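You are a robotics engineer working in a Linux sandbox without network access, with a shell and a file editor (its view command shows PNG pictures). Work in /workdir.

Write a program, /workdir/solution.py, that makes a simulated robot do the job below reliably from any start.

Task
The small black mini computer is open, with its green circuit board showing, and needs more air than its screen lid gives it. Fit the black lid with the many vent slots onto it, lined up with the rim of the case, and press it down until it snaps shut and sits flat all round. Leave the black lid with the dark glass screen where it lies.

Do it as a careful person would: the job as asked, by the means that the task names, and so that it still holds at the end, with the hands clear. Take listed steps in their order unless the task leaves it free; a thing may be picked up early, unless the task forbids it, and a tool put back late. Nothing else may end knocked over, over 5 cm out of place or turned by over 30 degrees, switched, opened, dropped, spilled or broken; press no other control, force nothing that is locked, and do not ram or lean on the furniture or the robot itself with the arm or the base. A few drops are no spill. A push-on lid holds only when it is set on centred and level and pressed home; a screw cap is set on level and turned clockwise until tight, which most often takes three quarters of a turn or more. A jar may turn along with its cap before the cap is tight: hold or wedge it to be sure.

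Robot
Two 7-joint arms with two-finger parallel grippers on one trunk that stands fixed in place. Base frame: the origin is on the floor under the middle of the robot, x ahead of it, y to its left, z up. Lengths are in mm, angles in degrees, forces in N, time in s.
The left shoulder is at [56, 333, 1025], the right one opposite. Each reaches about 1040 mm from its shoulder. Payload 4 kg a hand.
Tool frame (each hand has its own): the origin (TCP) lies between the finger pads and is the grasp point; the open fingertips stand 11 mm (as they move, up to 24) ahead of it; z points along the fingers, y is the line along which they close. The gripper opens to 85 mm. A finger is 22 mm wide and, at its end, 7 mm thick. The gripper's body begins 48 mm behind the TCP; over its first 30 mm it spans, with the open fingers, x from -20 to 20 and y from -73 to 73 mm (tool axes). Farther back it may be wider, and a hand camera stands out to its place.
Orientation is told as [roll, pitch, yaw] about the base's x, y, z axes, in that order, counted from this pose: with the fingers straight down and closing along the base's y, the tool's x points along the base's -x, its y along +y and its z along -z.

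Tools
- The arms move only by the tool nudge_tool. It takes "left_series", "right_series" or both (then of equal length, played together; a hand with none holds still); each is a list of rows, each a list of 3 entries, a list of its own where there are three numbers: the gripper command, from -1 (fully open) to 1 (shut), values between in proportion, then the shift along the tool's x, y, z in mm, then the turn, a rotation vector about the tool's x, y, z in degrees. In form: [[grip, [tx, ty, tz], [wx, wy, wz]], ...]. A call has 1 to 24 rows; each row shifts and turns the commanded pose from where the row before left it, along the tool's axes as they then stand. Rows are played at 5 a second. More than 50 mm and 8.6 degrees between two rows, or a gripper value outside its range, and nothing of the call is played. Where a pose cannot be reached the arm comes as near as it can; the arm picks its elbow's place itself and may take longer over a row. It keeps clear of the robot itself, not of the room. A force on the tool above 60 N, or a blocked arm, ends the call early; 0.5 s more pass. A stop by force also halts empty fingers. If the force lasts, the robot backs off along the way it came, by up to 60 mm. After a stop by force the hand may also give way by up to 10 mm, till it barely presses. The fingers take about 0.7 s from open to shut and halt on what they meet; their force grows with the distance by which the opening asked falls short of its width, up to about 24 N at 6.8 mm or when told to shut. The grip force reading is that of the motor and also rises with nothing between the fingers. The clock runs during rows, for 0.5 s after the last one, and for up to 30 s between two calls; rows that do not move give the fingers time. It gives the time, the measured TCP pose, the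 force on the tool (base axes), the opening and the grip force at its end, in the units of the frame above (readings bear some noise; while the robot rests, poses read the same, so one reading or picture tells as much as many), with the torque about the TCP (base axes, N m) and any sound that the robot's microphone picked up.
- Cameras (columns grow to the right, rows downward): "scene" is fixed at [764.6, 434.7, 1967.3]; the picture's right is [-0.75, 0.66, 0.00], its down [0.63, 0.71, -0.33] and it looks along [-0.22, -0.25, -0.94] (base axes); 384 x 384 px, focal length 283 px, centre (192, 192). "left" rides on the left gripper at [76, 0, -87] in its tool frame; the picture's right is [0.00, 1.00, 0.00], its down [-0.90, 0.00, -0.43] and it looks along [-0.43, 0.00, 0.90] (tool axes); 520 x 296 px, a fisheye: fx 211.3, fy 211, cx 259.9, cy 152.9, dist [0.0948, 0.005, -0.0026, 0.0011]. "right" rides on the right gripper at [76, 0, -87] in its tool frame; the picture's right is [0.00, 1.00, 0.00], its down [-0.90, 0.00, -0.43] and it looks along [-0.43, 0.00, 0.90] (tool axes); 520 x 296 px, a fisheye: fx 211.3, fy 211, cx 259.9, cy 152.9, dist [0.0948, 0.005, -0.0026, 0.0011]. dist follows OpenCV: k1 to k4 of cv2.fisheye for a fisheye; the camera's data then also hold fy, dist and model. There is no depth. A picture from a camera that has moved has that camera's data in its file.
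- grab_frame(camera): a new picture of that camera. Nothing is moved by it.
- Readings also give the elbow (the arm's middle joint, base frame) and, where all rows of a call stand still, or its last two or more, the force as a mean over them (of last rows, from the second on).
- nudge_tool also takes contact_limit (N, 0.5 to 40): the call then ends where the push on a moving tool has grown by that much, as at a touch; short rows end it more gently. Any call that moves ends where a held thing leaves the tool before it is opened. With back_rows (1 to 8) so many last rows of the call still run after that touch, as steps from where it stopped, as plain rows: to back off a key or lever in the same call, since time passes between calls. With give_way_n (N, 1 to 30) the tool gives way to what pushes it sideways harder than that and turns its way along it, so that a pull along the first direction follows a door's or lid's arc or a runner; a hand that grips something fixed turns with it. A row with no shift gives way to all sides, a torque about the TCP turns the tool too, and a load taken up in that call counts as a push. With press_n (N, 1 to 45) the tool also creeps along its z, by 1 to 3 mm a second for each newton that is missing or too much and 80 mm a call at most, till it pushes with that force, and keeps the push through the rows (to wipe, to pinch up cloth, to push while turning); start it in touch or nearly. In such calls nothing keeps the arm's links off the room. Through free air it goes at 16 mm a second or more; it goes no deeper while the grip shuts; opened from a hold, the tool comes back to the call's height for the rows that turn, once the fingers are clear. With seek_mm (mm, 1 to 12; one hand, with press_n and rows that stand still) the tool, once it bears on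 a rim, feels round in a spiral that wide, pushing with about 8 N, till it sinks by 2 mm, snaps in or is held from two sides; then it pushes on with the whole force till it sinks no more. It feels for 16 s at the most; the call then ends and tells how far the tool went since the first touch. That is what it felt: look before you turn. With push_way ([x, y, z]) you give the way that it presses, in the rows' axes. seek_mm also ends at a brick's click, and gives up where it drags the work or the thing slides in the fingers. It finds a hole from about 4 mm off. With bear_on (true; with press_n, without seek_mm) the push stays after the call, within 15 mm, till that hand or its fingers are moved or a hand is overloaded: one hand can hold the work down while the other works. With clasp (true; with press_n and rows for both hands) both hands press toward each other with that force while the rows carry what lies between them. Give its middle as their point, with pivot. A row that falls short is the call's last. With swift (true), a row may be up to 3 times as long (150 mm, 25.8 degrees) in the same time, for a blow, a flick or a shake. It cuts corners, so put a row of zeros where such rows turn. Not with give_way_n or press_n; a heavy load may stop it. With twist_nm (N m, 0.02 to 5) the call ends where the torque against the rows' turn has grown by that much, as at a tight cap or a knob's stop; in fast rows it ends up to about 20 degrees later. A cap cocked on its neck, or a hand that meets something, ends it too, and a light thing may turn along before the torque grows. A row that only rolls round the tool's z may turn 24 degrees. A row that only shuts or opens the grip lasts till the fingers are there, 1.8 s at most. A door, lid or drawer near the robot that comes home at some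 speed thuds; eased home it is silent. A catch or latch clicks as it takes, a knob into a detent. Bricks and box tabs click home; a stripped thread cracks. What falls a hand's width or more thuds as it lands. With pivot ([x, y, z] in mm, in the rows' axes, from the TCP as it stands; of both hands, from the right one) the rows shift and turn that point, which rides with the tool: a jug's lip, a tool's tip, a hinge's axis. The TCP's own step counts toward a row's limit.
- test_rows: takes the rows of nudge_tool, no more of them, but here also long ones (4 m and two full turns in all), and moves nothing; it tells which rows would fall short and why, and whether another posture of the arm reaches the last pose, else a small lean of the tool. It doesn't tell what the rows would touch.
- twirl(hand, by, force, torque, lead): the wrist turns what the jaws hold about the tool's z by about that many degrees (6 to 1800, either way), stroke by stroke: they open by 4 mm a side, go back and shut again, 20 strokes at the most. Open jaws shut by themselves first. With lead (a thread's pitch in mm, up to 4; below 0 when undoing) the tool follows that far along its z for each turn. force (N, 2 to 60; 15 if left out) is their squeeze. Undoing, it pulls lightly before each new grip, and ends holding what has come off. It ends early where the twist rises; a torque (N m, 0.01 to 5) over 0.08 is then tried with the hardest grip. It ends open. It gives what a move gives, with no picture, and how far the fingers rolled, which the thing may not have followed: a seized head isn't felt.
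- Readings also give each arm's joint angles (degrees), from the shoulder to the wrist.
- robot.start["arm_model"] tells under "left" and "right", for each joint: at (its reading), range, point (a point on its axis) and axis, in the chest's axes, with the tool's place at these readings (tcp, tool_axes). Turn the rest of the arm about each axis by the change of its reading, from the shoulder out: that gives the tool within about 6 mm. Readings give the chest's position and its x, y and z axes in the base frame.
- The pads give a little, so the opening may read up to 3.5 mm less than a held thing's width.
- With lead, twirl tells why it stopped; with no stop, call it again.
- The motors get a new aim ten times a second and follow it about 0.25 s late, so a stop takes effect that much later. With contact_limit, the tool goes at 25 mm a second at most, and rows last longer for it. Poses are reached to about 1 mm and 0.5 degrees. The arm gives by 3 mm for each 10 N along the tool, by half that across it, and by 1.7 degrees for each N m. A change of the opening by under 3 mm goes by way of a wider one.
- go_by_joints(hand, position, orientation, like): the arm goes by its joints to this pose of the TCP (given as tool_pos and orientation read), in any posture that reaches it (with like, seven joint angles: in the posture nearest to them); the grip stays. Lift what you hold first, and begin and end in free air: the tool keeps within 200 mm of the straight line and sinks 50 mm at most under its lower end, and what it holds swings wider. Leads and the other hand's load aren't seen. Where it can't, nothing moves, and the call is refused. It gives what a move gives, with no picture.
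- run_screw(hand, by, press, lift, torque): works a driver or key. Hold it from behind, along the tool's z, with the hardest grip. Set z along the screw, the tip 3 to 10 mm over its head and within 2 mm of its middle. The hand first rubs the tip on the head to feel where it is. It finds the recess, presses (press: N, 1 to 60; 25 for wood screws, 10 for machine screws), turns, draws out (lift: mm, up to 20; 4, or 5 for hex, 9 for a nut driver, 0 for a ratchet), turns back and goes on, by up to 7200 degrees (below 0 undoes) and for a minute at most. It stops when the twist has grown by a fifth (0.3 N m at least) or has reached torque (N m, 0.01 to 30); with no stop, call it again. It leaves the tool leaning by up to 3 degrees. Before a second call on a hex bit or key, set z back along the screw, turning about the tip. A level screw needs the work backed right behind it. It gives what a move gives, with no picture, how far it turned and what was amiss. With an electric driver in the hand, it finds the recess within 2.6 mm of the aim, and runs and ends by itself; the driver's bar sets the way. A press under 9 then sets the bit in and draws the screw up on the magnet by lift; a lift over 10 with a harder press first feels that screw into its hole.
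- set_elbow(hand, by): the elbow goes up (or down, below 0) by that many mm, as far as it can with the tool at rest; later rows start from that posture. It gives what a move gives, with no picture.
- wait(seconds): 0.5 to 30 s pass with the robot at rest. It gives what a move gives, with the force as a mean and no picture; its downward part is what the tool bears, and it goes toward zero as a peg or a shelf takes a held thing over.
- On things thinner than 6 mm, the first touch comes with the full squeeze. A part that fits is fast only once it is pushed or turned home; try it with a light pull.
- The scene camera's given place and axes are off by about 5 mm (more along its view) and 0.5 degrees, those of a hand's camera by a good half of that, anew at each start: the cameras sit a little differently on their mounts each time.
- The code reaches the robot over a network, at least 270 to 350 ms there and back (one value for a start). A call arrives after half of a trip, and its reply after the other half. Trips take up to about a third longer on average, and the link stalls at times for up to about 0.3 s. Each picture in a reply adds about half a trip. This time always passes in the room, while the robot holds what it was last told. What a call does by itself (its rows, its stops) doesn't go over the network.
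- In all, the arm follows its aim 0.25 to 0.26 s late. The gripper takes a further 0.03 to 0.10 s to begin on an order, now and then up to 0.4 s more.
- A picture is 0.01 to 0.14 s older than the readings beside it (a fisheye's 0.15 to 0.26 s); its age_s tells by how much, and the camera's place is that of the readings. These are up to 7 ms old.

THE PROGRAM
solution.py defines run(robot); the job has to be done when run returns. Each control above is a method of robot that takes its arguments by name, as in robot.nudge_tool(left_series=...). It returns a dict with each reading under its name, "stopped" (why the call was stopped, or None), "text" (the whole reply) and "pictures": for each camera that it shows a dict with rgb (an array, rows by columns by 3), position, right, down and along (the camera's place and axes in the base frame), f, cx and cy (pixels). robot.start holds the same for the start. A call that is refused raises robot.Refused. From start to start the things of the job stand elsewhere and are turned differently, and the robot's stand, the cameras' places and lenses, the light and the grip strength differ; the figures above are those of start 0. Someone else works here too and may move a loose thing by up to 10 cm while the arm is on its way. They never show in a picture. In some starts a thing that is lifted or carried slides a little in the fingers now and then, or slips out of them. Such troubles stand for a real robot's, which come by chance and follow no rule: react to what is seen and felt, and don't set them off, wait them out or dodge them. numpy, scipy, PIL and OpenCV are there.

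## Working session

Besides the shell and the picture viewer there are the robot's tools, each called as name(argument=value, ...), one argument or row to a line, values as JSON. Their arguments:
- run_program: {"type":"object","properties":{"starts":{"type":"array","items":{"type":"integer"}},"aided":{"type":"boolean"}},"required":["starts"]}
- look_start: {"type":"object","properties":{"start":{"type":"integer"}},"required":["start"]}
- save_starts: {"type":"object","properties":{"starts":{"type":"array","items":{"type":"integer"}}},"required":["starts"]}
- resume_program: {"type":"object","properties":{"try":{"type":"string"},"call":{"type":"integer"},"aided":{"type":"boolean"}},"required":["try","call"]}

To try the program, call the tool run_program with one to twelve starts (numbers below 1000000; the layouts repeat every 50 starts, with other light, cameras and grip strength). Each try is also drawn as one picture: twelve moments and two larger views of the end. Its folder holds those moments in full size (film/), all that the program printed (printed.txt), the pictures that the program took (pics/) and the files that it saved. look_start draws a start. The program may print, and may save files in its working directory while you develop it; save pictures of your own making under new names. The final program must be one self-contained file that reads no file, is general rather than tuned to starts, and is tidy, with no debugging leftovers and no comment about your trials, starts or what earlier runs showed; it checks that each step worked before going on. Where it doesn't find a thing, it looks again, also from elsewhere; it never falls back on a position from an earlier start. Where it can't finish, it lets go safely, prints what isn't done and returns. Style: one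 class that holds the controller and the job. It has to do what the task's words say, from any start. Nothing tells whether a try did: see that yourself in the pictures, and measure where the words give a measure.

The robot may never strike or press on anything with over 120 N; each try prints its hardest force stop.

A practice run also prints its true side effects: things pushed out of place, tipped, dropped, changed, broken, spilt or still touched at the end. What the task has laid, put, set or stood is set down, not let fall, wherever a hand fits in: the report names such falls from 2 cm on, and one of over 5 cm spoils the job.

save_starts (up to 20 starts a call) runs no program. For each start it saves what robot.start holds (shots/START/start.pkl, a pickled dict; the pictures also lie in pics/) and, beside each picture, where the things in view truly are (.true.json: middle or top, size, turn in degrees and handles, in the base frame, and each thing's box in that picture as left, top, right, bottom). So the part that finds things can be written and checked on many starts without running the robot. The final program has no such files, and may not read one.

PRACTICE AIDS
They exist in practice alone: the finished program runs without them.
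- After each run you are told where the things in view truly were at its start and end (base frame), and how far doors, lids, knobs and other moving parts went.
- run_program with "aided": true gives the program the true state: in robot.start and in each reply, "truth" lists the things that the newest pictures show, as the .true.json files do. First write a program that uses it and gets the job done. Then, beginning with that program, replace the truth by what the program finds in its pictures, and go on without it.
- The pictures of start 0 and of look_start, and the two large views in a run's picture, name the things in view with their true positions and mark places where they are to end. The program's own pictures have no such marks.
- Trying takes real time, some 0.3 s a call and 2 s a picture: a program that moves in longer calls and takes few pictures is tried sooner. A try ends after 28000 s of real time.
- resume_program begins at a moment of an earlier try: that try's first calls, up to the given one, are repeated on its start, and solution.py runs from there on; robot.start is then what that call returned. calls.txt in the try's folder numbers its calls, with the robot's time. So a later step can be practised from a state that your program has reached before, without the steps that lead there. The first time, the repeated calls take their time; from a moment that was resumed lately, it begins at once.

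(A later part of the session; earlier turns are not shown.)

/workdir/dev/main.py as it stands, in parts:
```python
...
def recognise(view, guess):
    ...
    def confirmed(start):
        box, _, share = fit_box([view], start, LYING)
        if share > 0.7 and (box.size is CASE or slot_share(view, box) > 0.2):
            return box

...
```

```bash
            self.park(hand)
        scene = view_of(self.robot.grab_frame(camera="scene")["pictures"]["scene"])
        offsets = []

        def locate(size, known):
            guesses = candidates(scene, size)
            if not (known and any(apart(g.position, known.position) < 25 for g in guesses)):
                known = self.search(size, guesses)
            offsets.extend(known.position - g.position for g in guesses
                           if apart(g.position, known.position) < 25)
            return known

        self.case = locate(CASE, self.case)
        self.lid = locate(LID, self.lid)
        self.bare = bare_cells(shifted(scene, np.mean(offsets or [np.zeros(3)], axis=0)))
        self.bare |= (outside(self.case, PLAN) < 12) | (outside(self.lid, PLAN) < 8)

    def remeasure(self, hand, box):
        """Measure a part just before it is touched; a part that has moved ends the step."""
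        found = self.inspect(hand, box)
        if box.size is CASE:
            self.case = found
        else:
            self.lid = found
        if found is None or apart(found.position, box.position) > 10:
            raise Setback("a part is not where it was expected")
        return found

    def see_held(self, hand):
        """Measure how the lid sits in the fingers; gives the view with the lid blanked out."""
        view, tool = self.picture(hand), self.tool(hand)
        lid, _, share = fit_box([ignoring(view, grown(self.case, 1))],
                                out_of_frame(tool, self.held), PINCHED)
        if share > 0.6:
            self.held = into_frame(tool, lid)
        return ignoring(view, grown(out_of_frame(tool, self.held), 1.5))

    def see_stack(self, hand):
        """Measure the lid on the case from both ends; tells whether it is lined up and level."""
        outward, angle = self.outward(hand, self.case.position), self.lengthwise(hand, self.case)
        views = [self.look(hand, self.lid, 50, roll)
                 for roll in (angle - np.copysign(90, angle - outward), angle)]
        lid, _, lid_share = fit_box([ignoring(v, self.case) for v in views], self.lid, LOOSE)
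        case, _, share = fit_box([ignoring(v, grown(lid, 1)) for v in views], self.case, LYING)
        if min(lid_share, share) < 0.6:
            raise Setback("the lid is not seen to lie on the case")
        self.lid, self.case = lid, case
        return (apart(lid.position, case.position) < 2.5 and tilt_of(lid) < 3
                and abs(wrap(yaw_of(lid) - yaw_of(case), 180)) < 1.5)

    # ---- planning

    def clearance(self, *boxes):
        """For each cell, how far it is from the boxes, other things and the counter's edge."""
        room = cv2.distanceTransform(self.bare.astype(np.uint8), cv2.DIST_L2, 5) * CELL
        return np.min([room] + [np.maximum(outside(box, PLAN), 0) for box in boxes], axis=0)

    @staticmethod
    def crowding(room, places, wanted):
        """By how much the room at each place falls short of what is wanted."""
        cells = np.moveaxis((places[..., :2] - PLAN[0, 0]) / CELL, -1, 0)
        return np.maximum(wanted - map_coordinates(room, cells, order=1), 0)

    def free_spot(self, hands, near):
        """A bare place for the lid that all these hands reach, or None."""
        room = self.clearance(self.case)
        for hand in hands:
            room[~self.reaches(hand, PLAN, margin=8)] = 0
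        merit = np.minimum(room, 80) - 0.03 * apart(PLAN, near)
        cell = np.unravel_index(np.argmax(merit), merit.shape)
        return PLAN[cell] if room[cell] >= 58 else None

    def plan_pull(self, hand, box, other):
        """The hook pose behind a side of the part and the pull that brings it within reach."""
        room = self.clearance(other)
        depth = min(box.size[2] - 1.3, 8.0)
        footprint = PLAN[outside(box, PLAN) < 0][::5]
        plans = []
        for quarter in range(4):
            side = yaw_of(box) + 90 * quarter
            edge = box.position + heading(side) * box.size[quarter % 2] / 2 + UP * box.size[2] / 2
            corner = edge + heading(side) * (5 + 0.6 * depth) - depth * UP
            hook = self.leaning(hand, corner, np.array([-11, 0, tip_ahead(HOOK)]), side, side,
                                spare=12)
            if hook is None:
                continue
            fingers = np.array([corner + a * heading(side) + b * heading(side + 90)
                                for a in (0, 22) for b in (-30, 0, 30)])
            for slant in range(-20, 21, 5):
                pulls = -np.arange(0.0, 260.0, 4.0)[:, None] * heading(side + slant)
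                enough = np.flatnonzero(self.reaches(hand, box.position + pulls, margin=5))
                if len(enough):
                    pulls = pulls[:enough[0] + 1]
                    cost = (np.linalg.norm(pulls[-1]) + 0.3 * abs(slant)
                            + 8 * self.crowding(room, fingers, 10).max()
                            + 15 * self.crowding(room, footprint + pulls[:, None, :2], 10).max())
                    plans.append((cost, hook, pulls[-1], depth))
        if not plans:
            raise Setback("a part lies beyond the reach of the arms")
        return min(plans, key=lambda plan: plan[0])[1:]

    # ---- handling

    def pull_nearer(self, hand, box, other):
        """Hook two fingertips behind a part that is too far away and slide it closer."""
        box = self.remeasure(hand, box)
        hook, pull, depth = self.plan_pull(hand, box, other)
        away = heading(yaw_of(hook))
        slack = 5 + depth * (0.6 - np.tan(np.radians(tilt_of(hook))))
        self.opening[hand] = HOOK
        self.glide(hand, shifted(hook, (depth + 12) * UP), step=15)
        if self.feel(hand, hook, step=1.5):
            if self.aim[hand].position[2] > hook.position[2] + 1.5:
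                raise Setback("the fingers met something on their way behind a part")
            hook = shifted(self.aim[hand], 0.7 * UP)
        blocked = self.feel(hand, shifted(hook, pull - slack * away), step=4, force=10)
        self.glide(hand, shifted(self.aim[hand], 4 * away + UP))
        self.rise(hand, COUNTER + box.size[2] + 15)
        if blocked:
            raise Setback("a part did not slide freely")
        self.remeasure(hand, shifted(box, pull))

    def take_lid(self, hand):
        """Pinch the lid across its width, with the fingertips just over its lower edge."""
        lid = self.lid
        grasp = Pose(lid.position + UP * (tip_ahead(LID[0]) + 0.9 - LID[2] / 2),
                     upright(self.lengthwise(hand, lid)))
        self.opening[hand] = ASTRIDE
        self.glide(hand, shifted(grasp, 9 * UP), step=15)
        if self.feel(hand, grasp):
            raise Setback("the fingers met something on their way round the lid")
        self.set_opening(hand, LID[0] - 12)
        if abs(self.gap(hand) - LID[0]) > 2.5:
            self.lid = None
            raise Setback("the fingers did not get hold of the lid")
        self.held = Box(np.array([0, 0, into_frame(self.tool(hand), lid).position[2]]),
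                        upright(90), LID)
        self.see_held(hand)
        self.rise(hand, CARRY)

    def holding_at(self, hand, lid):
        """The tool pose that brings the held lid to this place, either end first."""
        axes = turn((self.lengthwise(hand, lid) - 90) * UP) @ self.held.axes.T
        return Pose(lid.position - axes @ self.held.position, axes)

    def carry(self, hand, place, yaw):
        """Bring the lid over a place, low and as far as may be over bare counter."""
        goal = self.holding_at(hand, lying(LID, place, yaw, CARRY))
        start = self.aim[hand]
        vias = PLAN[::10, ::10][self.reaches(hand, PLAN[::10, ::10], margin=5)]
        room, cost = self.clearance(self.case), 0
        for end in (start.position[:2], goal.position[:2]):
            leg = np.linspace(vias, np.broadcast_to(end, vias.shape), 30)
            cost += apart(vias, end) * (1 + self.crowding(room, leg, 60).mean(0) / 10)
        via = vias[np.argmin(cost)]
        legs = apart(via, start.position), apart(via, goal.position)
        if sum(legs) > apart(start.position, goal.position) + 5 and min(legs) > 30:
            direct = self.path(hand, goal, 5.0)
            midway = direct[int(len(direct) * legs[0] / sum(legs))]
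            self.glide(hand, midway._replace(position=np.r_[via, goal.position[2]]), step=20)
        self.glide(hand, goal, step=20)

    def set_lid(self, hand, lid):
        """Lower the held lid to this place until it bears, and let go of it."""
        goal = self.holding_at(hand, lid)
        self.glide(hand, shifted(goal, 6 * UP), step=8)
        bears = self.feel(hand, shifted(goal, -5 * UP), step=0.5)
        if not bears or self.aim[hand].position[2] > goal.position[2] + 3:
            raise Setback("the lid did not come to rest at the height expected")
        self.let_go(hand)

    def let_go(self, hand):
        self.lid, self.held = out_of_frame(self.tool(hand), self.held), None
        self.set_opening(hand, ASTRIDE)
        self.rise(hand, self.lid.position[2] + 12)

    def lay_aside(self, hand, spot):
        """Set the held lid down on a bare place of the counter."""
        yaw = yaw_of(self.aim[hand]) + 90
        self.carry(hand, spot, yaw)
        self.see_held(hand)
        self.set_lid(hand, lying(LID, spot, yaw))
        self.lid = lying(LID, spot, yaw)

    def seat_lid(self, hand):
        """Line the held lid up over the case and set it onto the catch."""
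        for _ in range(4):
            self.carry(hand, self.case.position, yaw_of(self.case))
            case = recognise(self.see_held(hand), self.case)
            if case is None:
                break
            still = apart(case.position, self.case.position) < 3
            self.case = case
            if still:
                self.snapped = False
                return self.set_lid(hand, lying(LID, case.position, yaw_of(case),
                                                COUNTER + CASE[2] + CATCH))
            if not self.reaches(hand, case.position):
                break
        raise Setback("the computer is not where it was")

    def press_at(self, hand, along, forces):
        """Press the lid with shut fingertips until it has snapped; gives its top's height."""
        point = self.case.position + along * self.case.axes[:, 1]
        point[2] = COUNTER + CASE[2] + LID[2]
        touch = self.leaning(hand, point, tip_ahead(SHUT) * UP, self.lengthwise(hand, self.case),
                             self.outward(hand, point), spare=2)
        self.glide(hand, shifted(touch, 7 * UP), step=15)
        if not self.feel(hand, shifted(touch, -3 * UP)):
            raise Setback("the fingertips did not find the lid")
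        for force in forces:
            before = self.aim[hand]
            self.play(hand, [before] * 8, press_n=force)
            height = self.tool(hand).position[2] - touch.position[2] + point[2]
            if self.snapped:
                break
        self.glide(hand, shifted(self.aim[hand], (6 + 0.45 * force) * UP), step=4)
        self.aim[hand] = self.tool(hand)
        return height

    def press_lid(self, hand):
        """Snap the lid shut in its middle and check that it sits flat and lined up."""
        self.set_opening(hand, SHUT)
        height = self.press_at(hand, 0, (22, 32, 42))
        sunk = height < COUNTER + CASE[2] + LID[2] + CATCH
        return self.see_stack(hand) and sunk and self.snapped

    def fit_lid(self, hand):
        """With both parts within this hand's reach, put the lid on; tells whether it is shut."""
        self.remeasure(hand, self.case)
        self.remeasure(hand, self.lid)
        for _ in range(3):
            self.take_lid(hand)
            self.seat_lid(hand)
            if self.see_stack(hand) and self.press_lid(hand):
                return True
        return False

    # ---- the whole job

    def advance(self):
        """Do the next step that the state of things calls for; tells whether the job is done."""
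        self.survey()
        for hand in HANDS:
            if self.reaches(hand, self.lid.position) and self.reaches(hand, self.case.position):
                return self.fit_lid(hand)
        picker, fitter = self.nearest_hand(self.lid), self.nearest_hand(self.case)
        spot = self.free_spot(HANDS, (self.lid.position + self.case.position) / 2)
        if spot is None:
            fitter = picker
        if not self.reaches(picker, self.lid.position):
            self.pull_nearer(picker, self.lid, self.case)
        elif not self.reaches(fitter, self.case.position):
            self.pull_nearer(fitter, self.case, self.lid)
        else:
            self.remeasure(picker, self.lid)
            self.take_lid(picker)
            self.lay_aside(picker, spot)
        return False

    def back_off(self):
        """After a setback: set down the lid if it is still held, and get clear of the parts."""
        hand = min(HANDS, key=lambda hand: self.aim[hand].position[2])
        if self.held:
            self.rise(hand, CARRY)
            spot = self.free_spot([hand], self.aim[hand].position)
            self.lay_aside(hand, spot)
        self.rise(hand, CARRY + 10)

    def run(self):
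        done = False
        for _ in range(12):
            try:
                done = self.advance()
            except (Setback, self.robot.Refused) as setback:
                print(f"Setback: {setback}")
                self.back_off()
            if done:
                break
        for hand in HANDS:
            self.park(hand)
        print("The vented lid is snapped shut on the computer." if done else
              "Not done: the vented lid is not snapped shut on the computer.")


def run(robot):
    LidFitter(robot).run()
E
cat > dev/debug.py <<'E'


# ======== development logging ========
import pickle, time
np.set_printoptions(precision=1, suppress=True, linewidth=200)
def _b(b):
    if b is None: return 'None'
    return f"{'C' if b.size[2] > 20 else 'L'}{b.position} yaw {yaw_of(b):.1f} tilt {tilt_of(b):.1f}"
class _Spy:
    def __init__(s, r): s.r = r; s.start = r.start; s.Refused = r.Refused; s.n = 0; s.truth = {}
    def __getattr__(s, name):
        def call(**k):
            L = getattr(s.r, name)(**k); s.n += 1
            if name == 'grab_frame':
                t = {x['name']: x for x in L.get('truth', [])}
                print(f"  #{s.n} pic {k['camera']}", *[f"TRUE {n[0]} {t[n]['centre']} {t[n]['yaw']} t{t[n]['tilt']} {t[n]['foot_top_z']}" for n in ('black mini computer', 'vented lid') if n in t])
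            elif name != 'test_rows':
                h = k.get('hand') or ('left' if 'left_series' in k else 'right')
                o = {a: b for a, b in k.items() if a in ('contact_limit', 'press_n')}
                extra = {a: b for a, b in L.items() if a == 'heard' or 'out of reach' in a}
                print(f"  #{s.n} {L['clock']} {name[:5]} {h[0]} {o or ''} {L[h+'_tool_pos']} {L[h+'_orientation']} F{L[h+'_wrist_force']} gap {L[h+'_finger_gap']} q{[round(x) for x in L[h+'_joint angles']]} {(L['stopped'] or '')[:100]} {extra or ''}")
            return L
        return call
_fit = fit_box; _log = []
def fit_box(views, guess, freedom, mount_freedom=FIXED):
    r = _fit(views, guess, freedom, mount_freedom)
    print(f"     fit{len(_log)} x{len(views)} {_b(r[0])} share {r[2]:.2f}", f"mount {np.round(r[1], 2).tolist()}" if mount_freedom.any() else '', f"slots {slot_share(views[0], r[0]):.2f}" if guess.size[2] < 20 else '')
    _log.append(([tuple(v._replace(rgb=_key(v.rgb), blind=[tuple(b) for b in v.blind])) for v in views], tuple(guess), freedom, mount_freedom, tuple(r[0]), r[2]))
    return r
_imgs = []
def _key(rgb):
    for i, x in enumerate(_imgs):
        if x is rgb: return i
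    _imgs.append(rgb); return len(_imgs) - 1
def _trace(name):
    f = getattr(LidFitter, name)
    def g(self, *a, **k):
        print(name.upper(), *[_b(x) if isinstance(x, Box) else x for x in a if not isinstance(x, list)])
        r = f(self, *a, **k)
        if name == 'see_held': print('     held', np.round(self.held.position, 2).tolist(), turn_of(upright(90).T @ self.held.axes))
        elif r is not None: print('    ', name, '->', _b(r) if isinstance(r, Box) else r)
        return r
    setattr(LidFitter, name, g)
for _n in 'survey inspect pull_nearer take_lid carry set_lid seat_lid press_at press_lid see_stack see_held back_off lay_aside untangle sweep_off'.split():
    if hasattr(LidFitter, _n): _trace(_n)
def run(robot):
    t0 = time.process_time()
    try: LidFitter(_Spy(robot)).run()
    finally:
        pickle.dump((_log, [x.astype(np.float16) for x in _imgs]), open('fits.pkl', 'wb'))
        print('cpu', round(time.process_time() - t0, 1)); print(' ' * 2500)
E
cat > /tmp/g.py <<'E'
import sys,json,time,pickle,glob; sys.path.insert(0,'/workdir/dev')
from main import *
np.set_printoptions(precision=1,suppress=True,linewidth=200)
for s in range(20):
    d=pickle.load(open(f'shots/{s}/start.pkl','rb')); t={t['name']:t for t in json.load(open(f'shots/{s}/pics/000_scene.true.json'))['things']}
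    v=view_of(d['pictures']['scene']); t0=time.time()
    c=t['black mini computer']
    print(s,'case',[((b.position-c['centre'])[:2].tolist(),round(wrap(yaw_of(b)-c['yaw'],180))) for b in candidates(v,CASE)],' lid ',[(b.position[:2].tolist(),round(float(roughness(v,b)),2)) for b in candidates(v,LID)])
print(time.time()-t0)
for f in sorted(glob.glob('runs/003_start19/snap*right.pkl'))+sorted(glob.glob('runs/004_start19/snap*right.pkl'))[:9]+sorted(glob.glob('runs/006_start6/snap*right.pkl'))[:5]:
    d=pickle.load(open(f,'rb')); L=d['last']; t={t['name']:t for t in d['truth']}
    tool=Pose(np.array(L['right_tool_pos']),Rotation.from_euler('xyz',L['right_orientation'],degrees=True).as_matrix()@upright(180))
    v=view_of(d['pictures']['right'])._replace(blind=gripper_boxes(tool,L['right_finger_gap']))
    out=[]
    for n,size in (('black mini computer',CASE),('vented lid',LID)):
        if n in t:
            b=recognise(v,lying(size,np.array(t[n]['centre'])+[30,30,0],t[n]['yaw']+30))
            out.append(None if b is None else ((b.position-t[n]['centre'])[:2],round(wrap(yaw_of(b)-t[n]['yaw'],180),1).item(),round(slot_share(v,b),2).item()))
        else: out.append('-')
    if 'screen lid' in t: out.append(round(slot_share(v,lying(LID,t['screen lid']['centre'],0)),2).item())
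    print(f[5:8],f[-16:-10],*out)
E
python3 /tmp/g.py; cat dev/main.py dev/debug.py > solution.py
```

```text
0 case [([8.0, 7.0], -2)]  lid  [([836.0, -192.0], 0.2), ([1006.0, -114.0], 0.04), ([840.0, 206.0], 0.24)]
1 case [([-9.0, -3.0], 0)]  lid  [([772.0, -200.0], 0.13), ([940.0, -120.0], 0.05), ([774.0, 196.0], 0.3)]
2 case [([-2.0, 3.0], -1)]  lid  [([830.0, -198.0], 0.37), ([832.0, 204.0], 0.41), ([1000.0, -118.0], 0.05)]
3 case [([4.0, -4.0], 1)]  lid  [([780.0, -204.0], 0.49), ([784.0, 192.0], 0.45), ([948.0, -126.0], 0.05)]
4 case [([8.0, 0.0], 4)]  lid  [([732.0, -148.0], 0.29), ([436.0, 282.0], 0.06)]
5 case [([2.0, 0.0], 2)]  lid  [([774.0, -248.0], 0.29), ([782.0, 150.0], 0.37), ([944.0, -170.0], 0.04)]
6 case [([3.0, 7.0], 2)]  lid  [([732.0, -140.0], 0.45), ([842.0, 116.0], 0.38), ([898.0, -60.0], 0.06)]
7 case [([7.0, -4.0], 1)]  lid  [([786.0, -154.0], 0.39), ([956.0, -74.0], 0.05), ([790.0, 244.0], 0.47)]
8 case [([1.0, 6.0], 2)]  lid  [([780.0, -146.0], 0.34), ([950.0, -66.0], 0.05), ([784.0, 254.0], 0.41)]
9 case [([-3.0, -5.0], 1)]  lid  [([776.0, -254.0], 0.24), ([780.0, 140.0], 0.41), ([896.0, 234.0], 0.27)]
10 case [([-4.0, 5.0], -2)]  lid  [([778.0, -198.0], 0.27), ([778.0, 202.0], 0.28), ([948.0, -116.0], 0.04)]
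11 case [([-1.0, -11.0], -2)]  lid  [([780.0, -212.0], 0.2), ([950.0, -132.0], 0.04), ([784.0, 188.0], 0.25)]
12 case [([6.0, 3.0], 3)]  lid  [([788.0, -248.0], 0.34), ([958.0, -168.0], 0.05), ([790.0, 152.0], 0.33)]
13 case [([-11.0, -8.0], -1)]  lid  [([768.0, -210.0], 0.24), ([938.0, -132.0], 0.06), ([868.0, 48.0], 0.42)]
14 case [([-4.0, -2.0], 0)]  lid  [([778.0, -200.0], 0.18), ([778.0, 196.0], 0.36), ([860.0, 72.0], 0.28)]
15 case [([9.0, -4.0], 3)]  lid  [([840.0, -200.0], 0.32), ([842.0, 194.0], 0.36), ([1010.0, -120.0], 0.04)]
16 case [([-7.0, 5.0], 1)]  lid  [([774.0, -148.0], 0.23), ([778.0, 250.0], 0.43), ([884.0, 354.0], 0.41)]
17 case [([-12.0, -2.0], 0)]  lid  [([764.0, -152.0], 0.19), ([936.0, -74.0], 0.03), ([770.0, 246.0], 0.26)]
18 case [([-5.0, 5.0], 0)]  lid  [([776.0, -242.0], 0.21), ([946.0, -162.0], 0.03), ([780.0, 154.0], 0.27)]
19 case [([1.0, -10.0], 0)]  lid  [([734.0, -208.0], 0.16)]
1.0230762958526611
003 snap00 None (array([-2.1,  1.2]), -0.1, 0.21) 0.03
003 snap01 None (array([-1.8,  1.2]), -0.1, 0.23) 0.0
003 snap02 None None 0.02
003 snap03 (array([-6.5,  1.6]), 0.1, 0.03) (array([-2.2,  0.7]), -0.0, 0.67) 0.01
003 snap04 None (array([-2.6,  1.2]), -0.0, 0.51) 0.0
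003 snap05 None (array([-2.6,  1.5]), -0.1, 0.43) 0.02
003 snap06 None (array([-2.8,  1.5]), -0.1, 0.57) 0.03
003 snap07 None (array([-3. ,  1.5]), -0.1, 0.59) 0.01
003 snap08 None (array([-3.2,  1.3]), 0.0, 0.63) 0.01
004 snap00 (array([-0.9,  1.1]), 0.4, 0.08) None 0.0
004 snap01 (array([-0.6,  1.9]), -0.0, 0.05) None 0.0
004 snap02 None None
004 snap03 None None
004 snap04 None None
004 snap05 (array([-1.3, -0.8]), -0.2, 0.06) None
004 snap06 None (array([-0.7,  0.8]), -0.2, 0.67) 0.05
004 snap07 None (array([-0.7,  0.4]), -0.1, 0.67) 0.07
004 snap08 None (array([-0.6,  0.1]), -0.2, 0.62) 0.04
006 snap02 None (array([ 0.6, -0.8]), 0.2, 0.69) 0.04
006 snap03 None (array([2.3, 1.7]), -0.0, 0.37) 0.02
006 snap04 None (array([-2.8, -0. ]), 0.1, 0.31) 0.0
006 snap05 None (array([-1.8,  3.8]), 0.1, 0.65) 0.04
006 snap06 None (array([-2.9, -0. ]), 0.1, 0.35) 0.0
```

```bash
cd /workdir; sed -i 's/slot_share(view, box) > 0.2)/slot_share(view, box) > 0.13)/' dev/main.py; cat dev/main.py dev/debug.py > solution.py
```

```text
(no output)
```

run_program(
  starts=[1],
  aided=true,
)

```text
start 1: the program ran to its end; ended at 561 s after 273 calls; force stops 0; side effects: none; picture: runs/007_start1/film.png
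truly, at the start (base frame, mm): black mini computer middle [785.0, 315.0, 913.0], turned -150.0 degrees; perforated lid middle [705.0, 87.0, 907.0], turned 3.0 degrees; wide window lid middle [708.0, 96.0, 902.0], turned 179.0 degrees; vented lid middle [780.0, -200.0, 902.0], turned 0.0 degrees; ribbed camera lid middle [772.0, 88.0, 912.0], turned 2.0 degrees; camera box middle [772.0, 88.0, 907.0], turned 2.0 degrees
truly, at the end (base frame, mm): black mini computer middle [742.0, 366.0, 913.0], turned -150.0 degrees; vented lid middle [742.0, 366.0, 929.0], turned 29.0 degrees
truly, parts that move: right click key slides from 0 (shut) to 1 (open) mm: -0 at the start, -0 to -0 on the way, -0 at the end; delete key slides from 0 (shut) to 1 (open) mm: -0 at the start, -0 to -0 on the way, -0 at the end; backspace key slides from 0 (shut) to 1 (open) mm: -0 at the start, -0 to -0 on the way, -0 at the end; f ten key slides from 0 (shut) to 1 (open) mm: -0 at the start, -0 to -0 on the way, -0 at the end; backslash key slides from 0 (shut) to 1 (open) mm: -0 at the start, -0 to -0 on the way, -0 at the end; left click key slides from 0 (shut) to 1 (open) mm: -0 at the start, -0 to -0 on the way, -0 at the end; keyboard power switch slides from 0 (shut) to 4 (open) mm: -0 at the start, -0 to -0 on the way, -0 at the end; reset button slides from 0 (shut) to 0 (open) mm: -0 at the start, -0 to -0 on the way, -0 at the end
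```

```bash
cd /workdir; cat > dev/pr.sh <<'E'
sed -E "s/\.0\b//g; s/'//g; s/, /,/g; s/ +/ /g; s/stopped in row ([0-9]+) \(\w+ hand\): the force on the tool changed.*(\{.*)?/TOUCH\1/; s/contact_limit: /cl/; s/nudge //" $1/printed.txt | cut -c1-200
E
bash dev/pr.sh $(ls -d runs/*start1 | tail -1) | head -230 | sed -E 's/ F\[[^]]*\]//'
```

```text
SURVEY
 #1 7.1 go_by r [349.8,-429.2,1100.1] [0.2,0,179.9] gap 85.1 q[-10,-1,9,98,0,84,19] 
 #2 14.7 go_by l [349.6,428.8,1099.8] [0.1,-0.2,-179.9] gap 85.1 q[8,-2,26,98,1,84,18] 
 #3 pic scene TRUE b [785,315,913] -150 t0 [900,925]
INSPECT left C[776. 312. 912.7] yaw 30 tilt 0
 #4 19.2 l [733.2,311.6,1040.4] [0.2,6,178.4] gap 85.1 q[5,52,19,26,-16,97,4] 
 #5 pic left TRUE b [785,315,913] -150 t0 [900,925]
 fit0 x1 C[785.4 315.5 912.7] yaw 30.1 tilt 0 share 1.00 
 #6 23.2 l [775.9,302.8,980.2] [9.1,0,-91.4] gap 85.1 q[9,58,31,27,-27,89,-84] 
 #7 pic left TRUE b [811,381,913] -151 t0 [900,925]
 #8 29.3 l [776.6,330,980] [-9,0,88.3] gap 85.1 q[2,58,10,26,-9,88,94] 
 #9 pic left TRUE b [819,400,913] -151 t0 [900,925]
 #10 31.8 l [771.3,328.3,978.7] [-7,4.2,119.8] gap 85.1 q[3,57,14,27,-12,88,63] 
 #11 pic left TRUE b [819,400,913] -151 t0 [900,925]
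 fit1 x4 C[791.3 311.2 912.7] yaw 34.6 tilt 0 share 0.30 mount [9.53,13.08,-0.94,4.92,-0,-4.59] 
 fit2 x1 C[791.2 311.2 912.7] yaw 34.5 tilt 0 share 1.00 
 fit3 x1 C[791.4 302.4 912.7] yaw 32 tilt 0 share 0.13 
 fit4 x1 C[784.4 320.4 912.7] yaw 34 tilt 0 share 0.18 
 fit5 x1 C[785.9 312.1 912.7] yaw 26.5 tilt 0 share 0.10 
 #12 35.4 l [740.7,316.4,1040.6] [-0.2,7.1,178.5] gap 85.1 q[5,53,20,25,-17,96,5] 
 #13 pic left TRUE b [819,400,913] -151 t0 [900,925]
 fit6 x1 C[781.6 320.5 912.7] yaw 28.7 tilt 0 share 0.05 
 fit7 x1 C[818.6 400.7 912.7] yaw 29.5 tilt 0 share 0.76 
 #14 40.3 l [805.9,386.4,977.9] [13.7,1.3,-91.3] gap 85.1 q[1,60,28,24,-26,85,-78] 
 #15 pic left TRUE b [819,400,913] -151 t0 [900,925]
 #16 46.4 l [805.8,413.9,978.8] [-13.8,-1.6,88.5] gap 85.1 q[-5,60,9,22,-9,85,100] 
 #17 pic left TRUE b [819,400,913] -151 t0 [900,925]
 #18 48.6 l [799.4,411.9,977.2] [-12,5.1,118.8] gap 85.1 q[-4,59,12,24,-11,85,70] 
 #19 pic left TRUE b [819,400,913] -151 t0 [900,925]
 fit8 x4 C[818.5 400.5 912.7] yaw 29.4 tilt 0 share 0.88 mount [0.61,0.49,-1.11,0.01,-0.04,0.02] 
 fit9 x1 C[818.6 400.7 912.7] yaw 29.4 tilt 0 share 0.75 
 fit10 x1 C[818.5 400.5 912.7] yaw 29.4 tilt 0 share 0.98 
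 fit11 x1 C[818.5 400.5 912.7] yaw 29.5 tilt 0 share 0.84 
 fit12 x1 C[818.5 400.4 912.7] yaw 29.4 tilt 0 share 0.80 
 inspect -> C[818.5 400.5 912.7] yaw 29.4 tilt 0
INSPECT right L[ 772. -200. 902.6] yaw 0 tilt 0
 #20 54.3 l [349.8,430.4,1100.9] [0.2,0,179.7] gap 85.1 q[6,-2,25,98,0,84,19] 
 #21 56.7 go_by l [349.2,428.8,1099.9] [0.2,0,179.7] gap 85.1 q[6,-2,25,98,0,84,19] 
 #22 60.5 r [730.8,-205.2,1020.6] [0.2,5.8,-169.6] gap 85.1 q[11,54,1,25,-1,95,0] 
 #23 pic right TRUE b [819,400,913] -151 t0 [900,925] TRUE v [780,-200,902] 0 t0 [900,905]
 fit13 x1 L[ 783.1 -203.9 902.6] yaw 0.1 tilt 0 share 1.00 slots 0.76
 #24 64.5 r [771.4,-191.2,958.8] [-8.9,0.2,100.4] gap 85.1 q[14,60,12,25,-11,87,-88] 
 #25 pic right TRUE b [819,400,913] -151 t0 [900,925] TRUE v [780,-200,902] 0 t0 [900,905]
 #26 70.5 r [777.3,-219,960.5] [9.1,-0.1,-79.3] gap 85.1 q[7,60,-9,24,8,87,90] 
 #27 pic right TRUE b [819,400,913] -151 t0 [900,925] TRUE v [780,-200,902] 0 t0 [900,905]
 #28 72.5 r [775.7,-219.5,959.5] [8.8,1.4,-89.5] gap 85.1 q[7,60,-8,25,7,86,80] 
 #29 pic right TRUE b [819,400,913] -151 t0 [900,925] TRUE v [780,-200,902] 0 t0 [900,905]
 fit14 x4 L[ 779.9 -200. 902.6] yaw -0 tilt 0 share 1.00 mount [-4.49,-0.2,3.73,-0.43,0.02,0.1] slots 0.71
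 fit15 x1 L[ 779.9 -200. 902.6] yaw -0 tilt 0 share 1.00 slots 0.79
 fit16 x1 L[ 779.9 -200. 902.6] yaw -0 tilt 0 share 0.99 slots 0.70
 fit17 x1 L[ 780. -200. 902.6] yaw -0 tilt 0 share 1.00 slots 0.72
 fit18 x1 L[ 779.8 -200. 902.6] yaw -0 tilt 0 share 1.00 slots 0.74
 inspect -> L[ 779.9 -200. 902.6] yaw -0 tilt 0
PULL_NEARER right L[ 779.9 -200. 902.6] yaw -0 tilt 0 C[818.5 400.5 912.7] yaw 29.4 tilt 0
INSPECT right L[ 779.9 -200. 902.6] yaw -0 tilt 0
 #30 76.7 r [736.7,-208.1,1021] [-0.1,7.1,-169.7] gap 85.1 q[10,54,2,26,-2,93,1] 
 #31 pic right TRUE b [819,400,913] -151 t0 [900,925] TRUE v [780,-200,902] 0 t0 [900,905]
 fit19 x1 L[ 779.7 -200.3 902.6] yaw -0.1 tilt 0 share 1.00 slots 0.75
 #32 80.5 r [771.1,-214.8,959.7] [7.9,1.7,-90.1] gap 85.1 q[7,60,-8,24,7,88,79] 
 #33 pic right TRUE b [819,400,913] -151 t0 [900,925] TRUE v [780,-200,902] 0 t0 [900,905]
 fit20 x2 L[ 779.6 -200. 902.6] yaw -0.1 tilt 0 share 1.00 slots 0.75
 fit21 x1 L[ 779.7 -200.3 902.6] yaw -0.1 tilt 0 share 1.00 slots 0.75
 fit22 x1 L[ 779.6 -199.8 902.6] yaw -0.1 tilt 0 share 1.00 slots 0.75
 inspect -> L[ 779.6 -200. 902.6] yaw -0.1 tilt 0
 #34 84.8 r [822.6,-200.8,942.9] [0,16,180] gap 40.3 q[11,63,4,22,0,79,-10] 
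 #35 87.9 r {cl4} [822.7,-199.6,926.4] [0,16,-180] gap 40.3 q[12,63,4,25,0,76,-10] 
 #36 91.7 r {cl10} [764.2,-200.7,926.1] [0,16.1,-180] gap 40.3 q[13,50,3,52,0,62,-11] 
 #37 92.9 r [768.9,-200.5,927.5] [0,16,-180] gap 40.3 q[13,51,4,50,0,63,-11] 
 #38 94.3 r [767.7,-199.5,943.5] [0,16,-180] gap 40.3 q[13,51,4,49,0,65,-11] 
INSPECT right L[ 727.6 -199.9 902.6] yaw -0.1 tilt 0
 #39 96.3 r [698.5,-204.5,1026.1] [-0.1,-0.1,-168.9] gap 85 q[11,55,0,22,0,103,0] 
 #40 pic right TRUE b [819,400,913] -151 t0 [900,925] TRUE v [728,-200,902] 0 t0 [900,905]
 fit23 x1 L[ 727.8 -200.2 902.6] yaw -0 tilt 0 share 1.00 slots 0.70
 #41 99.9 r [728.7,-214.5,961.9] [0,0,-89.8] gap 85 q[8,61,-8,22,8,98,79] 
 #42 pic right TRUE b [819,400,913] -151 t0 [900,925] TRUE v [728,-200,902] 0 t0 [900,905]
 fit24 x2 L[ 728.1 -199.9 902.6] yaw -0 tilt 0 share 1.00 slots 0.70
 fit25 x1 L[ 727.8 -200.2 902.6] yaw -0 tilt 0 share 1.00 slots 0.70
 fit26 x1 L[ 728.2 -199.8 902.6] yaw -0 tilt 0 share 1.00 slots 0.72
 inspect -> L[ 728.1 -199.9 902.6] yaw -0 tilt 0
SURVEY
 #43 103.9 r [349.8,-431.8,1103.7] [-0.1,0.5,-180] gap 85 q[-10,-1,9,97,0,84,20] 
 #44 105.1 go_by r [349.6,-428.6,1100] [0.1,0,-180] gap 85 q[-10,-1,9,98,0,84,19] 
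 #45 pic scene TRUE b [819,400,913] -151 t0 [900,925]
PULL_NEARER left C[818.5 400.5 912.7] yaw 29.4 tilt 0 L[ 728.1 -199.9 902.6] yaw -0 tilt 0
INSPECT left C[818.5 400.5 912.7] yaw 29.4 tilt 0
 #46 110.5 l [765,395.3,1037] [0.1,11.9,-174.7] gap 85.1 q[-1,53,20,26,-17,90,5] 
 #47 pic left TRUE b [819,400,913] -151 t0 [900,925]
 fit27 x1 C[818.6 400.6 912.7] yaw 29.4 tilt 0 share 1.00 
 #48 113.8 l [800.6,412.6,978.3] [-11.8,5.3,118.7] gap 85.1 q[-5,60,11,22,-11,86,70] 
 #49 pic left TRUE b [819,400,913] -151 t0 [900,925]
 fit28 x2 C[818.5 400.4 912.7] yaw 29.3 tilt 0 share 0.95 
 fit29 x1 C[818.6 400.6 912.7] yaw 29.4 tilt 0 share 1.00 
 fit30 x1 C[818.4 400.3 912.7] yaw 29.3 tilt 0 share 0.90 
 inspect -> C[818.5 400.4 912.7] yaw 29.3 tilt 0
 #50 118.2 l [855.4,421.2,961.3] [0.1,23.8,-150.6] gap 39.6 q[2,63,28,23,-17,74,-22] 
 #51 121.8 l {cl4} [854,420.7,941.3] [0.1,23.7,-150.7] gap 39.6 q[3,62,28,28,-16,70,-21] 
 #52 127.2 l {cl10} [770.1,389.4,943] [0.1,23.8,-150.6] gap 39.6 q[13,47,29,62,-14,52,-20] 
 #53 128.4 l [773.7,391.6,943.9] [0.1,23.7,-150.6] gap 39.6 q[13,48,29,61,-14,53,-20] 
 #54 130.1 l [773.5,391.5,963.7] [0.1,23.8,-150.6] gap 39.6 q[12,47,29,59,-13,56,-20] 
INSPECT left C[739.2 372.7 912.7] yaw 29.3 tilt 0
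 #55 132.3 l [705,371.5,1045.2] [0,2.2,-176.6] gap 85.2 q[0,51,18,28,-15,100,5] 
 #56 pic left TRUE b [742,367,913] -151 t0 [900,925]
 fit31 x1 C[742.1 367.6 912.7] yaw 29.6 tilt 0 share 1.00 
 #57 135.6 l [735.3,378.8,980.6] [-0.8,0.5,119.6] gap 85.2 q[-3,59,9,22,-8,98,66] 
 #58 pic left TRUE b [742,367,913] -151 t0 [900,925]
 fit32 x2 C[742. 367.4 912.7] yaw 29.5 tilt 0 share 1.00 
 fit33 x1 C[742.1 367.6 912.7] yaw 29.6 tilt 0 share 1.00 
 fit34 x1 C[741.9 367.3 912.7] yaw 29.5 tilt 0 share 0.99 
 inspect -> C[742. 367.4 912.7] yaw 29.5 tilt 0
SURVEY
 #59 139.5 l [349.4,429.1,1099.8] [-0.1,0,-179.9] gap 85.2 q[5,-2,23,98,1,83,18] 
 #60 141 go_by l [349.9,429.4,1100] [-0.1,-0.1,179.8] gap 85.2 q[5,-2,23,98,1,84,19] 
 #61 pic scene TRUE b [742,367,913] -151 t0 [900,925]
INSPECT right L[ 728.1 -199.9 902.6] yaw -0 tilt 0
 #62 146.2 r [697.3,-204.4,1023.9] [-0.1,0.1,-169.1] gap 85 q[11,54,1,24,-1,101,0] 
 #63 pic right TRUE b [742,367,913] -151 t0 [900,925] TRUE v [728,-200,902] 0 t0 [900,905]
 fit35 x1 L[ 728. -199.9 902.6] yaw 0 tilt 0 share 1.00 slots 0.71
 #64 149.8 r [728.2,-213.8,958.9] [-0.2,0,-90] gap 85 q[8,61,-9,22,8,97,78] 
 #65 pic right TRUE b [742,367,913] -151 t0 [900,925] TRUE v [728,-200,902] 0 t0 [900,905]
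 fit36 x2 L[ 728.2 -200. 902.6] yaw -0 tilt 0 share 1.00 slots 0.71
 fit37 x1 L[ 728. -199.9 902.6] yaw 0 tilt 0 share 1.00 slots 0.71
 fit38 x1 L[ 728.4 -200. 902.6] yaw 0 tilt 0 share 1.00 slots 0.73
 inspect -> L[ 728.2 -200. 902.6] yaw -0 tilt 0
TAKE_LID right
 #66 152.1 r [728.9,-199.4,927.3] [-0.2,0,-90.1] gap 74.4 q[9,62,-9,27,8,92,77] 
 #67 154.9 r {cl4} [728.5,-199.6,919.2] [-0.2,0,-90.1] gap 74.4 q[9,61,-9,29,8,90,77] 
 #68 156.5 r [728.5,-199.6,919.5] [-0.2,0,-90.1] gap 60.6 q[9,61,-9,29,8,90,77] 
SEE_HELD right
 #69 pic right TRUE b [742,367,913] -151 t0 [900,925] TRUE v [728,-200,902] 0 t0 [900,905]
 fit39 x1 L[ 728.3 -199.8 902.5] yaw -0.1 tilt 0.3 share 1.00 slots 0.57
 held [-0.22,-0.15,16.96] [-0.3 -0. -0. ]
 #70 159.1 r [727.4,-201.5,951.7] [-0.2,0,-90.1] gap 60.6 q[9,61,-9,23,8,96,77] 
LAY_ASIDE right [612. 62.]
CARRY right [612. 62.] 179.99484244305873
 #71 163.1 r [612.2,61.4,952.9] [0,0.6,-90.1] gap 60.6 q[33,60,-9,27,7,94,53] 
SEE_HELD right
 #72 pic right TRUE b [742,367,913] -151 t0 [900,925] TRUE v [612,61,936] 0 t1 [933,939]
 fit40 x1 L[612.1 61.2 935.7] yaw -0.1 tilt 0.4 share 1.00 slots 0.71
 held [-0.34,-0.13,17.16] [-0.2 -0.1 0. ]
SET_LID right L[612. 62. 902.6] yaw 180 tilt 0
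 #73 165.5 r [611.4,62.9,925.4] [0,0.6,-90.1] gap 60.6 q[33,60,-9,32,7,89,52] 
 #74 169.8 r {cl4} [611.5,62.6,919.7] [-0.2,0.3,-90.1] gap 60.6 q[33,60,-9,32,7,88,52] TOUCH18
 #75 171.2 r [611.6,62.7,919.7] [-0.1,0.3,-90.1] gap 73.8 q[33,60,-9,32,7,88,52] 
 #76 172.5 r [611.9,62.6,929.7] [-0.1,0.3,-90.1] gap 73.8 q[33,60,-9,30,7,90,52] 
SURVEY
 #77 177.1 r [350.4,-427.8,1099.3] [-0.2,0.1,-179.9] gap 73.8 q[-2,-1,16,98,0,83,19] 
 #78 178.1 go_by r [350.7,-428.6,1100.3] [-0.2,0.1,-180] gap 73.8 q[-2,-1,16,98,0,83,19] 
 #79 pic scene TRUE b [742,367,913] -151 t0 [900,925]
INSPECT left C[742. 367.4 912.7] yaw 29.5 tilt 0
 #80 183.1 l [707.6,363.2,1043.3] [0.1,1.8,-177.2] gap 85.2 q[1,52,18,25,-15,102,4] 
 #81 pic left TRUE b [742,367,913] -151 t0 [900,925]
 fit41 x1 C[741.9 367.4 912.7] yaw 29.4 tilt 0 share 1.00 
 #82 186.5 l [734.7,378.5,980.4] [-0.8,0.4,119.1] gap 85.2 q[-3,59,10,22,-8,98,67] 
 #83 pic left TRUE b [742,367,913] -151 t0 [900,925]
 fit42 x2 C[741.9 367.6 912.7] yaw 29.5 tilt 0 share 0.99 
 fit43 x1 C[741.9 367.4 912.7] yaw 29.4 tilt 0 share 1.00 
 fit44 x1 C[741.8 367.8 912.7] yaw 29.6 tilt 0 share 0.91 
 inspect -> C[741.9 367.6 912.7] yaw 29.5 tilt 0
INSPECT left L[612. 62. 902.6] yaw 180 tilt 0
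 #84 190.3 l [583.1,73.7,1022.8] [0.1,-0.2,153.9] gap 85.2 q[34,40,19,54,-12,88,7] 
 #85 pic left TRUE b [742,367,913] -151 t0 [900,925] TRUE v [611,63,902] 0 t0 [900,905]
 fit45 x1 L[611.5 62. 902.6] yaw -179.8 tilt 0 share 1.00 slots 0.82
 #86 193.4 l [609.5,74.7,959.2] [0.2,-0.1,90] gap 85.2 q[26,45,4,55,-3,80,67] 
 #87 pic left TRUE b [742,367,913] -151 t0 [900,925] TRUE v [611,63,902] 0 t0 [900,905]
 fit46 x2 L[611.1 62. 902.6] yaw -179.9 tilt 0 share 1.00 slots 0.82
 fit47 x1 L[611.5 62. 902.6] yaw -179.8 tilt 0 share 1.00 slots 0.82
 fit48 x1 L[610.9 62.1 902.6] yaw -179.9 tilt 0 share 1.00 slots 0.65
 inspect -> L[611.1 62. 902.6] yaw -179.9 tilt 0
TAKE_LID left
 #88 195.8 l [609.4,60.1,928.5] [0.2,-0.1,90.1] gap 74.4 q[27,47,3,57,-2,77,65] 
 #89 198.6 l {cl4} [608.8,61.3,918.9] [0.2,-0.1,89.6] gap 74.4 q[27,47,3,58,-2,75,66] 
 #90 200.2 l [608.8,61.3,919] [0.2,-0.1,89.6] gap 61.1 q[27,47,3,58,-2,75,66] 
SEE_HELD left
 #91 pic left TRUE b [742,367,913] -151 t0 [900,925] TRUE v [609,63,903] -1 t0 [900,905]
 fit49 x1 L[608.5 62.7 902.7] yaw 179.4 tilt 0.2 share 0.94 slots 0.62
 held [-1.33,0.27,16.3] [-0. 0. -0.2]
 #92 202.8 l [609.3,60.8,952.5] [0.2,-0.1,89.6] gap 61.1 q[28,46,5,54,-4,80,66] 
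SEAT_LID left
CARRY left [741.9 367.6 912.7] 29.50635329301
 #93 206.5 l [659.7,298.9,952.1] [0.3,0,110.3] gap 61.1 q[7,44,10,58,-7,79,71] 
 #94 208.7 l [741.7,365.6,950.8] [-0.1,-0.2,119.6] gap 61.1 q[-1,62,11,22,-10,97,66] 
SEE_HELD left
 #95 pic left TRUE b [742,367,913] -151 t0 [900,925] TRUE v [741,367,935] 29 t1 [932,938]
 fit50 x1 L[740.8 366.7 934.4] yaw -150.5 tilt 0.4 share 1.00 slots 0.62
 held [-1.34,0.28,16.41] [ 0.4 0.3 -0.1]
 fit51 x1 C[742.3 366.4 912.7] yaw 29.8 tilt 0 share 1.00 
SET_LID left L[742.3 366.4 929.5] yaw 29.8 tilt 0
 #96 210.5 l [742.1,364.6,950] [0.4,-0.3,119.5] gap 61.1 q[-1,63,11,20,-10,98,66] 
 #97 214.7 l {cl4} [742.7,364,945.9] [0.4,-0.4,119.6] gap 61.1 q[-1,63,11,20,-10,98,65] TOUCH17
 #98 216.2 l [743.2,363.1,945.5] [0.4,-0.3,119.6] gap 74 q[-1,63,11,20,-10,98,65] 
 #99 217.4 l [743.9,364.6,955.9] [0.4,-0.3,119.6] gap 74 q[-2,64,11,16,-10,101,65] 
SEE_STACK left
 #100 220.8 l [729.9,358.1,982.4] [0.4,1,-150.6] gap 85.1 q[2,57,20,27,-16,96,-22] 
 #101 pic left TRUE b [742,366,913] -150 t0 [900,925] TRUE v [742,366,929] 29 t0 [927,932]
 #102 224.7 l [734.7,374.6,981.1] [-1,0.3,119.4] gap 85.1 q[-2,59,7,22,-6,98,66] 
 #103 pic left TRUE b [742,366,913] -150 t0 [900,925] TRUE v [742,366,929] 29 t0 [927,932]
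 fit52 x2 L[741.8 365.3 929. ] yaw -150.6 tilt 0.8 share 1.00 slots 0.48
 fit53 x2 C[748.1 365.3 912.7] yaw 29.2 tilt 0 share 0.33 
Setback: the lid is not seen to lie on the case
BACK_OFF
SURVEY
 #104 228.6 l [351.3,429.1,1099.9] [0.1,0,179.8] gap 85.1 q[2,-1,20,98,0,83,19] 
 #105 230 go_by l [350.3,428.7,1099.7] [0.1,-0.1,179.9] gap 85.1 q[2,-1,20,98,0,84,19] 
 #106 pic scene TRUE b [742,366,913] -150 t0 [900,925] TRUE v [742,366,929] 29 t0 [927,932]
INSPECT right C[ 620. -250. 912.7] yaw 0 tilt 0
 #107 234.7 r [590.1,-255.2,1047.9] [-0.2,0.2,-171.8] gap 85.2 q[11,32,7,63,-4,85,3] 
 #108 pic right TRUE b [742,366,913] -150 t0 [900,925] TRUE v [742,366,929] 29 t0 [927,932]
 fit54 x1 C[ 616.3 -257.7 912.7] yaw -5.7 tilt 0 share 0.16 
INSPECT right C[ 770. -250. 912.7] yaw 0 tilt 0
 #109 237.9 r [728.5,-255.6,1043.4] [-0.1,6,-173.6] gap 85.2 q[8,52,7,24,-6,97,2] 
 #110 pic right TRUE b [742,366,913] -150 t0 [900,925]
 fit55 x1 C[ 768.2 -243.8 912.7] yaw -12.5 tilt 0 share 0.19 
INSPECT right C[620. -50. 912.7] yaw 0 tilt 0
 #111 241.5 r [592.2,-63.3,1046.6] [0.1,0.1,-153.5] gap 85.2 q[28,42,3,45,-2,93,1] 
 #112 pic right TRUE b [742,366,913] -150 t0 [900,925]
 fit56 x1 C[620.4 -49.6 912.7] yaw -1.9 tilt 0 share 0.10 
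INSPECT right C[770. -50. 912.7] yaw 0 tilt 0
 #113 244.8 r [718.8,-68.6,1038.6] [-0.3,12.2,-158.6] gap 85.2 q[22,53,4,26,-4,89,1] 
 #114 pic right TRUE b [742,366,913] -150 t0 [900,925]
 fit57 x1 C[774.4 -49.5 912.7] yaw 0.6 tilt 0 share 0.08 
INSPECT left C[620. 200. 912.7] yaw 0 tilt 0
 #115 250.2 r [350.5,-430.2,1099.3] [-0.3,0,-179.8] gap 85.2 q[-2,-1,17,98,0,83,19] 
 #116 252 go_by r [349.3,-429.1,1099.7] [-0.3,0,-179.8] gap 85.2 q[-2,-1,17,98,0,84,19] 
 #117 255 l [591.8,205.7,1042.5] [-0.3,0,166.7] gap 85.1 q[15,34,3,61,-2,86,1] 
 #118 pic left TRUE b [742,366,913] -150 t0 [900,925] TRUE v [742,366,929] 29 t0 [927,932]
 fit58 x1 C[615.8 191.6 912.7] yaw 3 tilt 0 share 0.17 
INSPECT left C[770. 200. 912.7] yaw 0 tilt 0
 #119 258.2 l [726,208.6,1038.7] [0,6.9,169.5] gap 85.1 q[11,52,4,27,-4,95,1] 
 #120 pic left TRUE b [742,366,913] -150 t0 [900,925] TRUE v [742,366,929] 29 t0 [927,932]
 fit59 x1 C[779.2 200.6 912.7] yaw -2 tilt 0 share 0.27 
```

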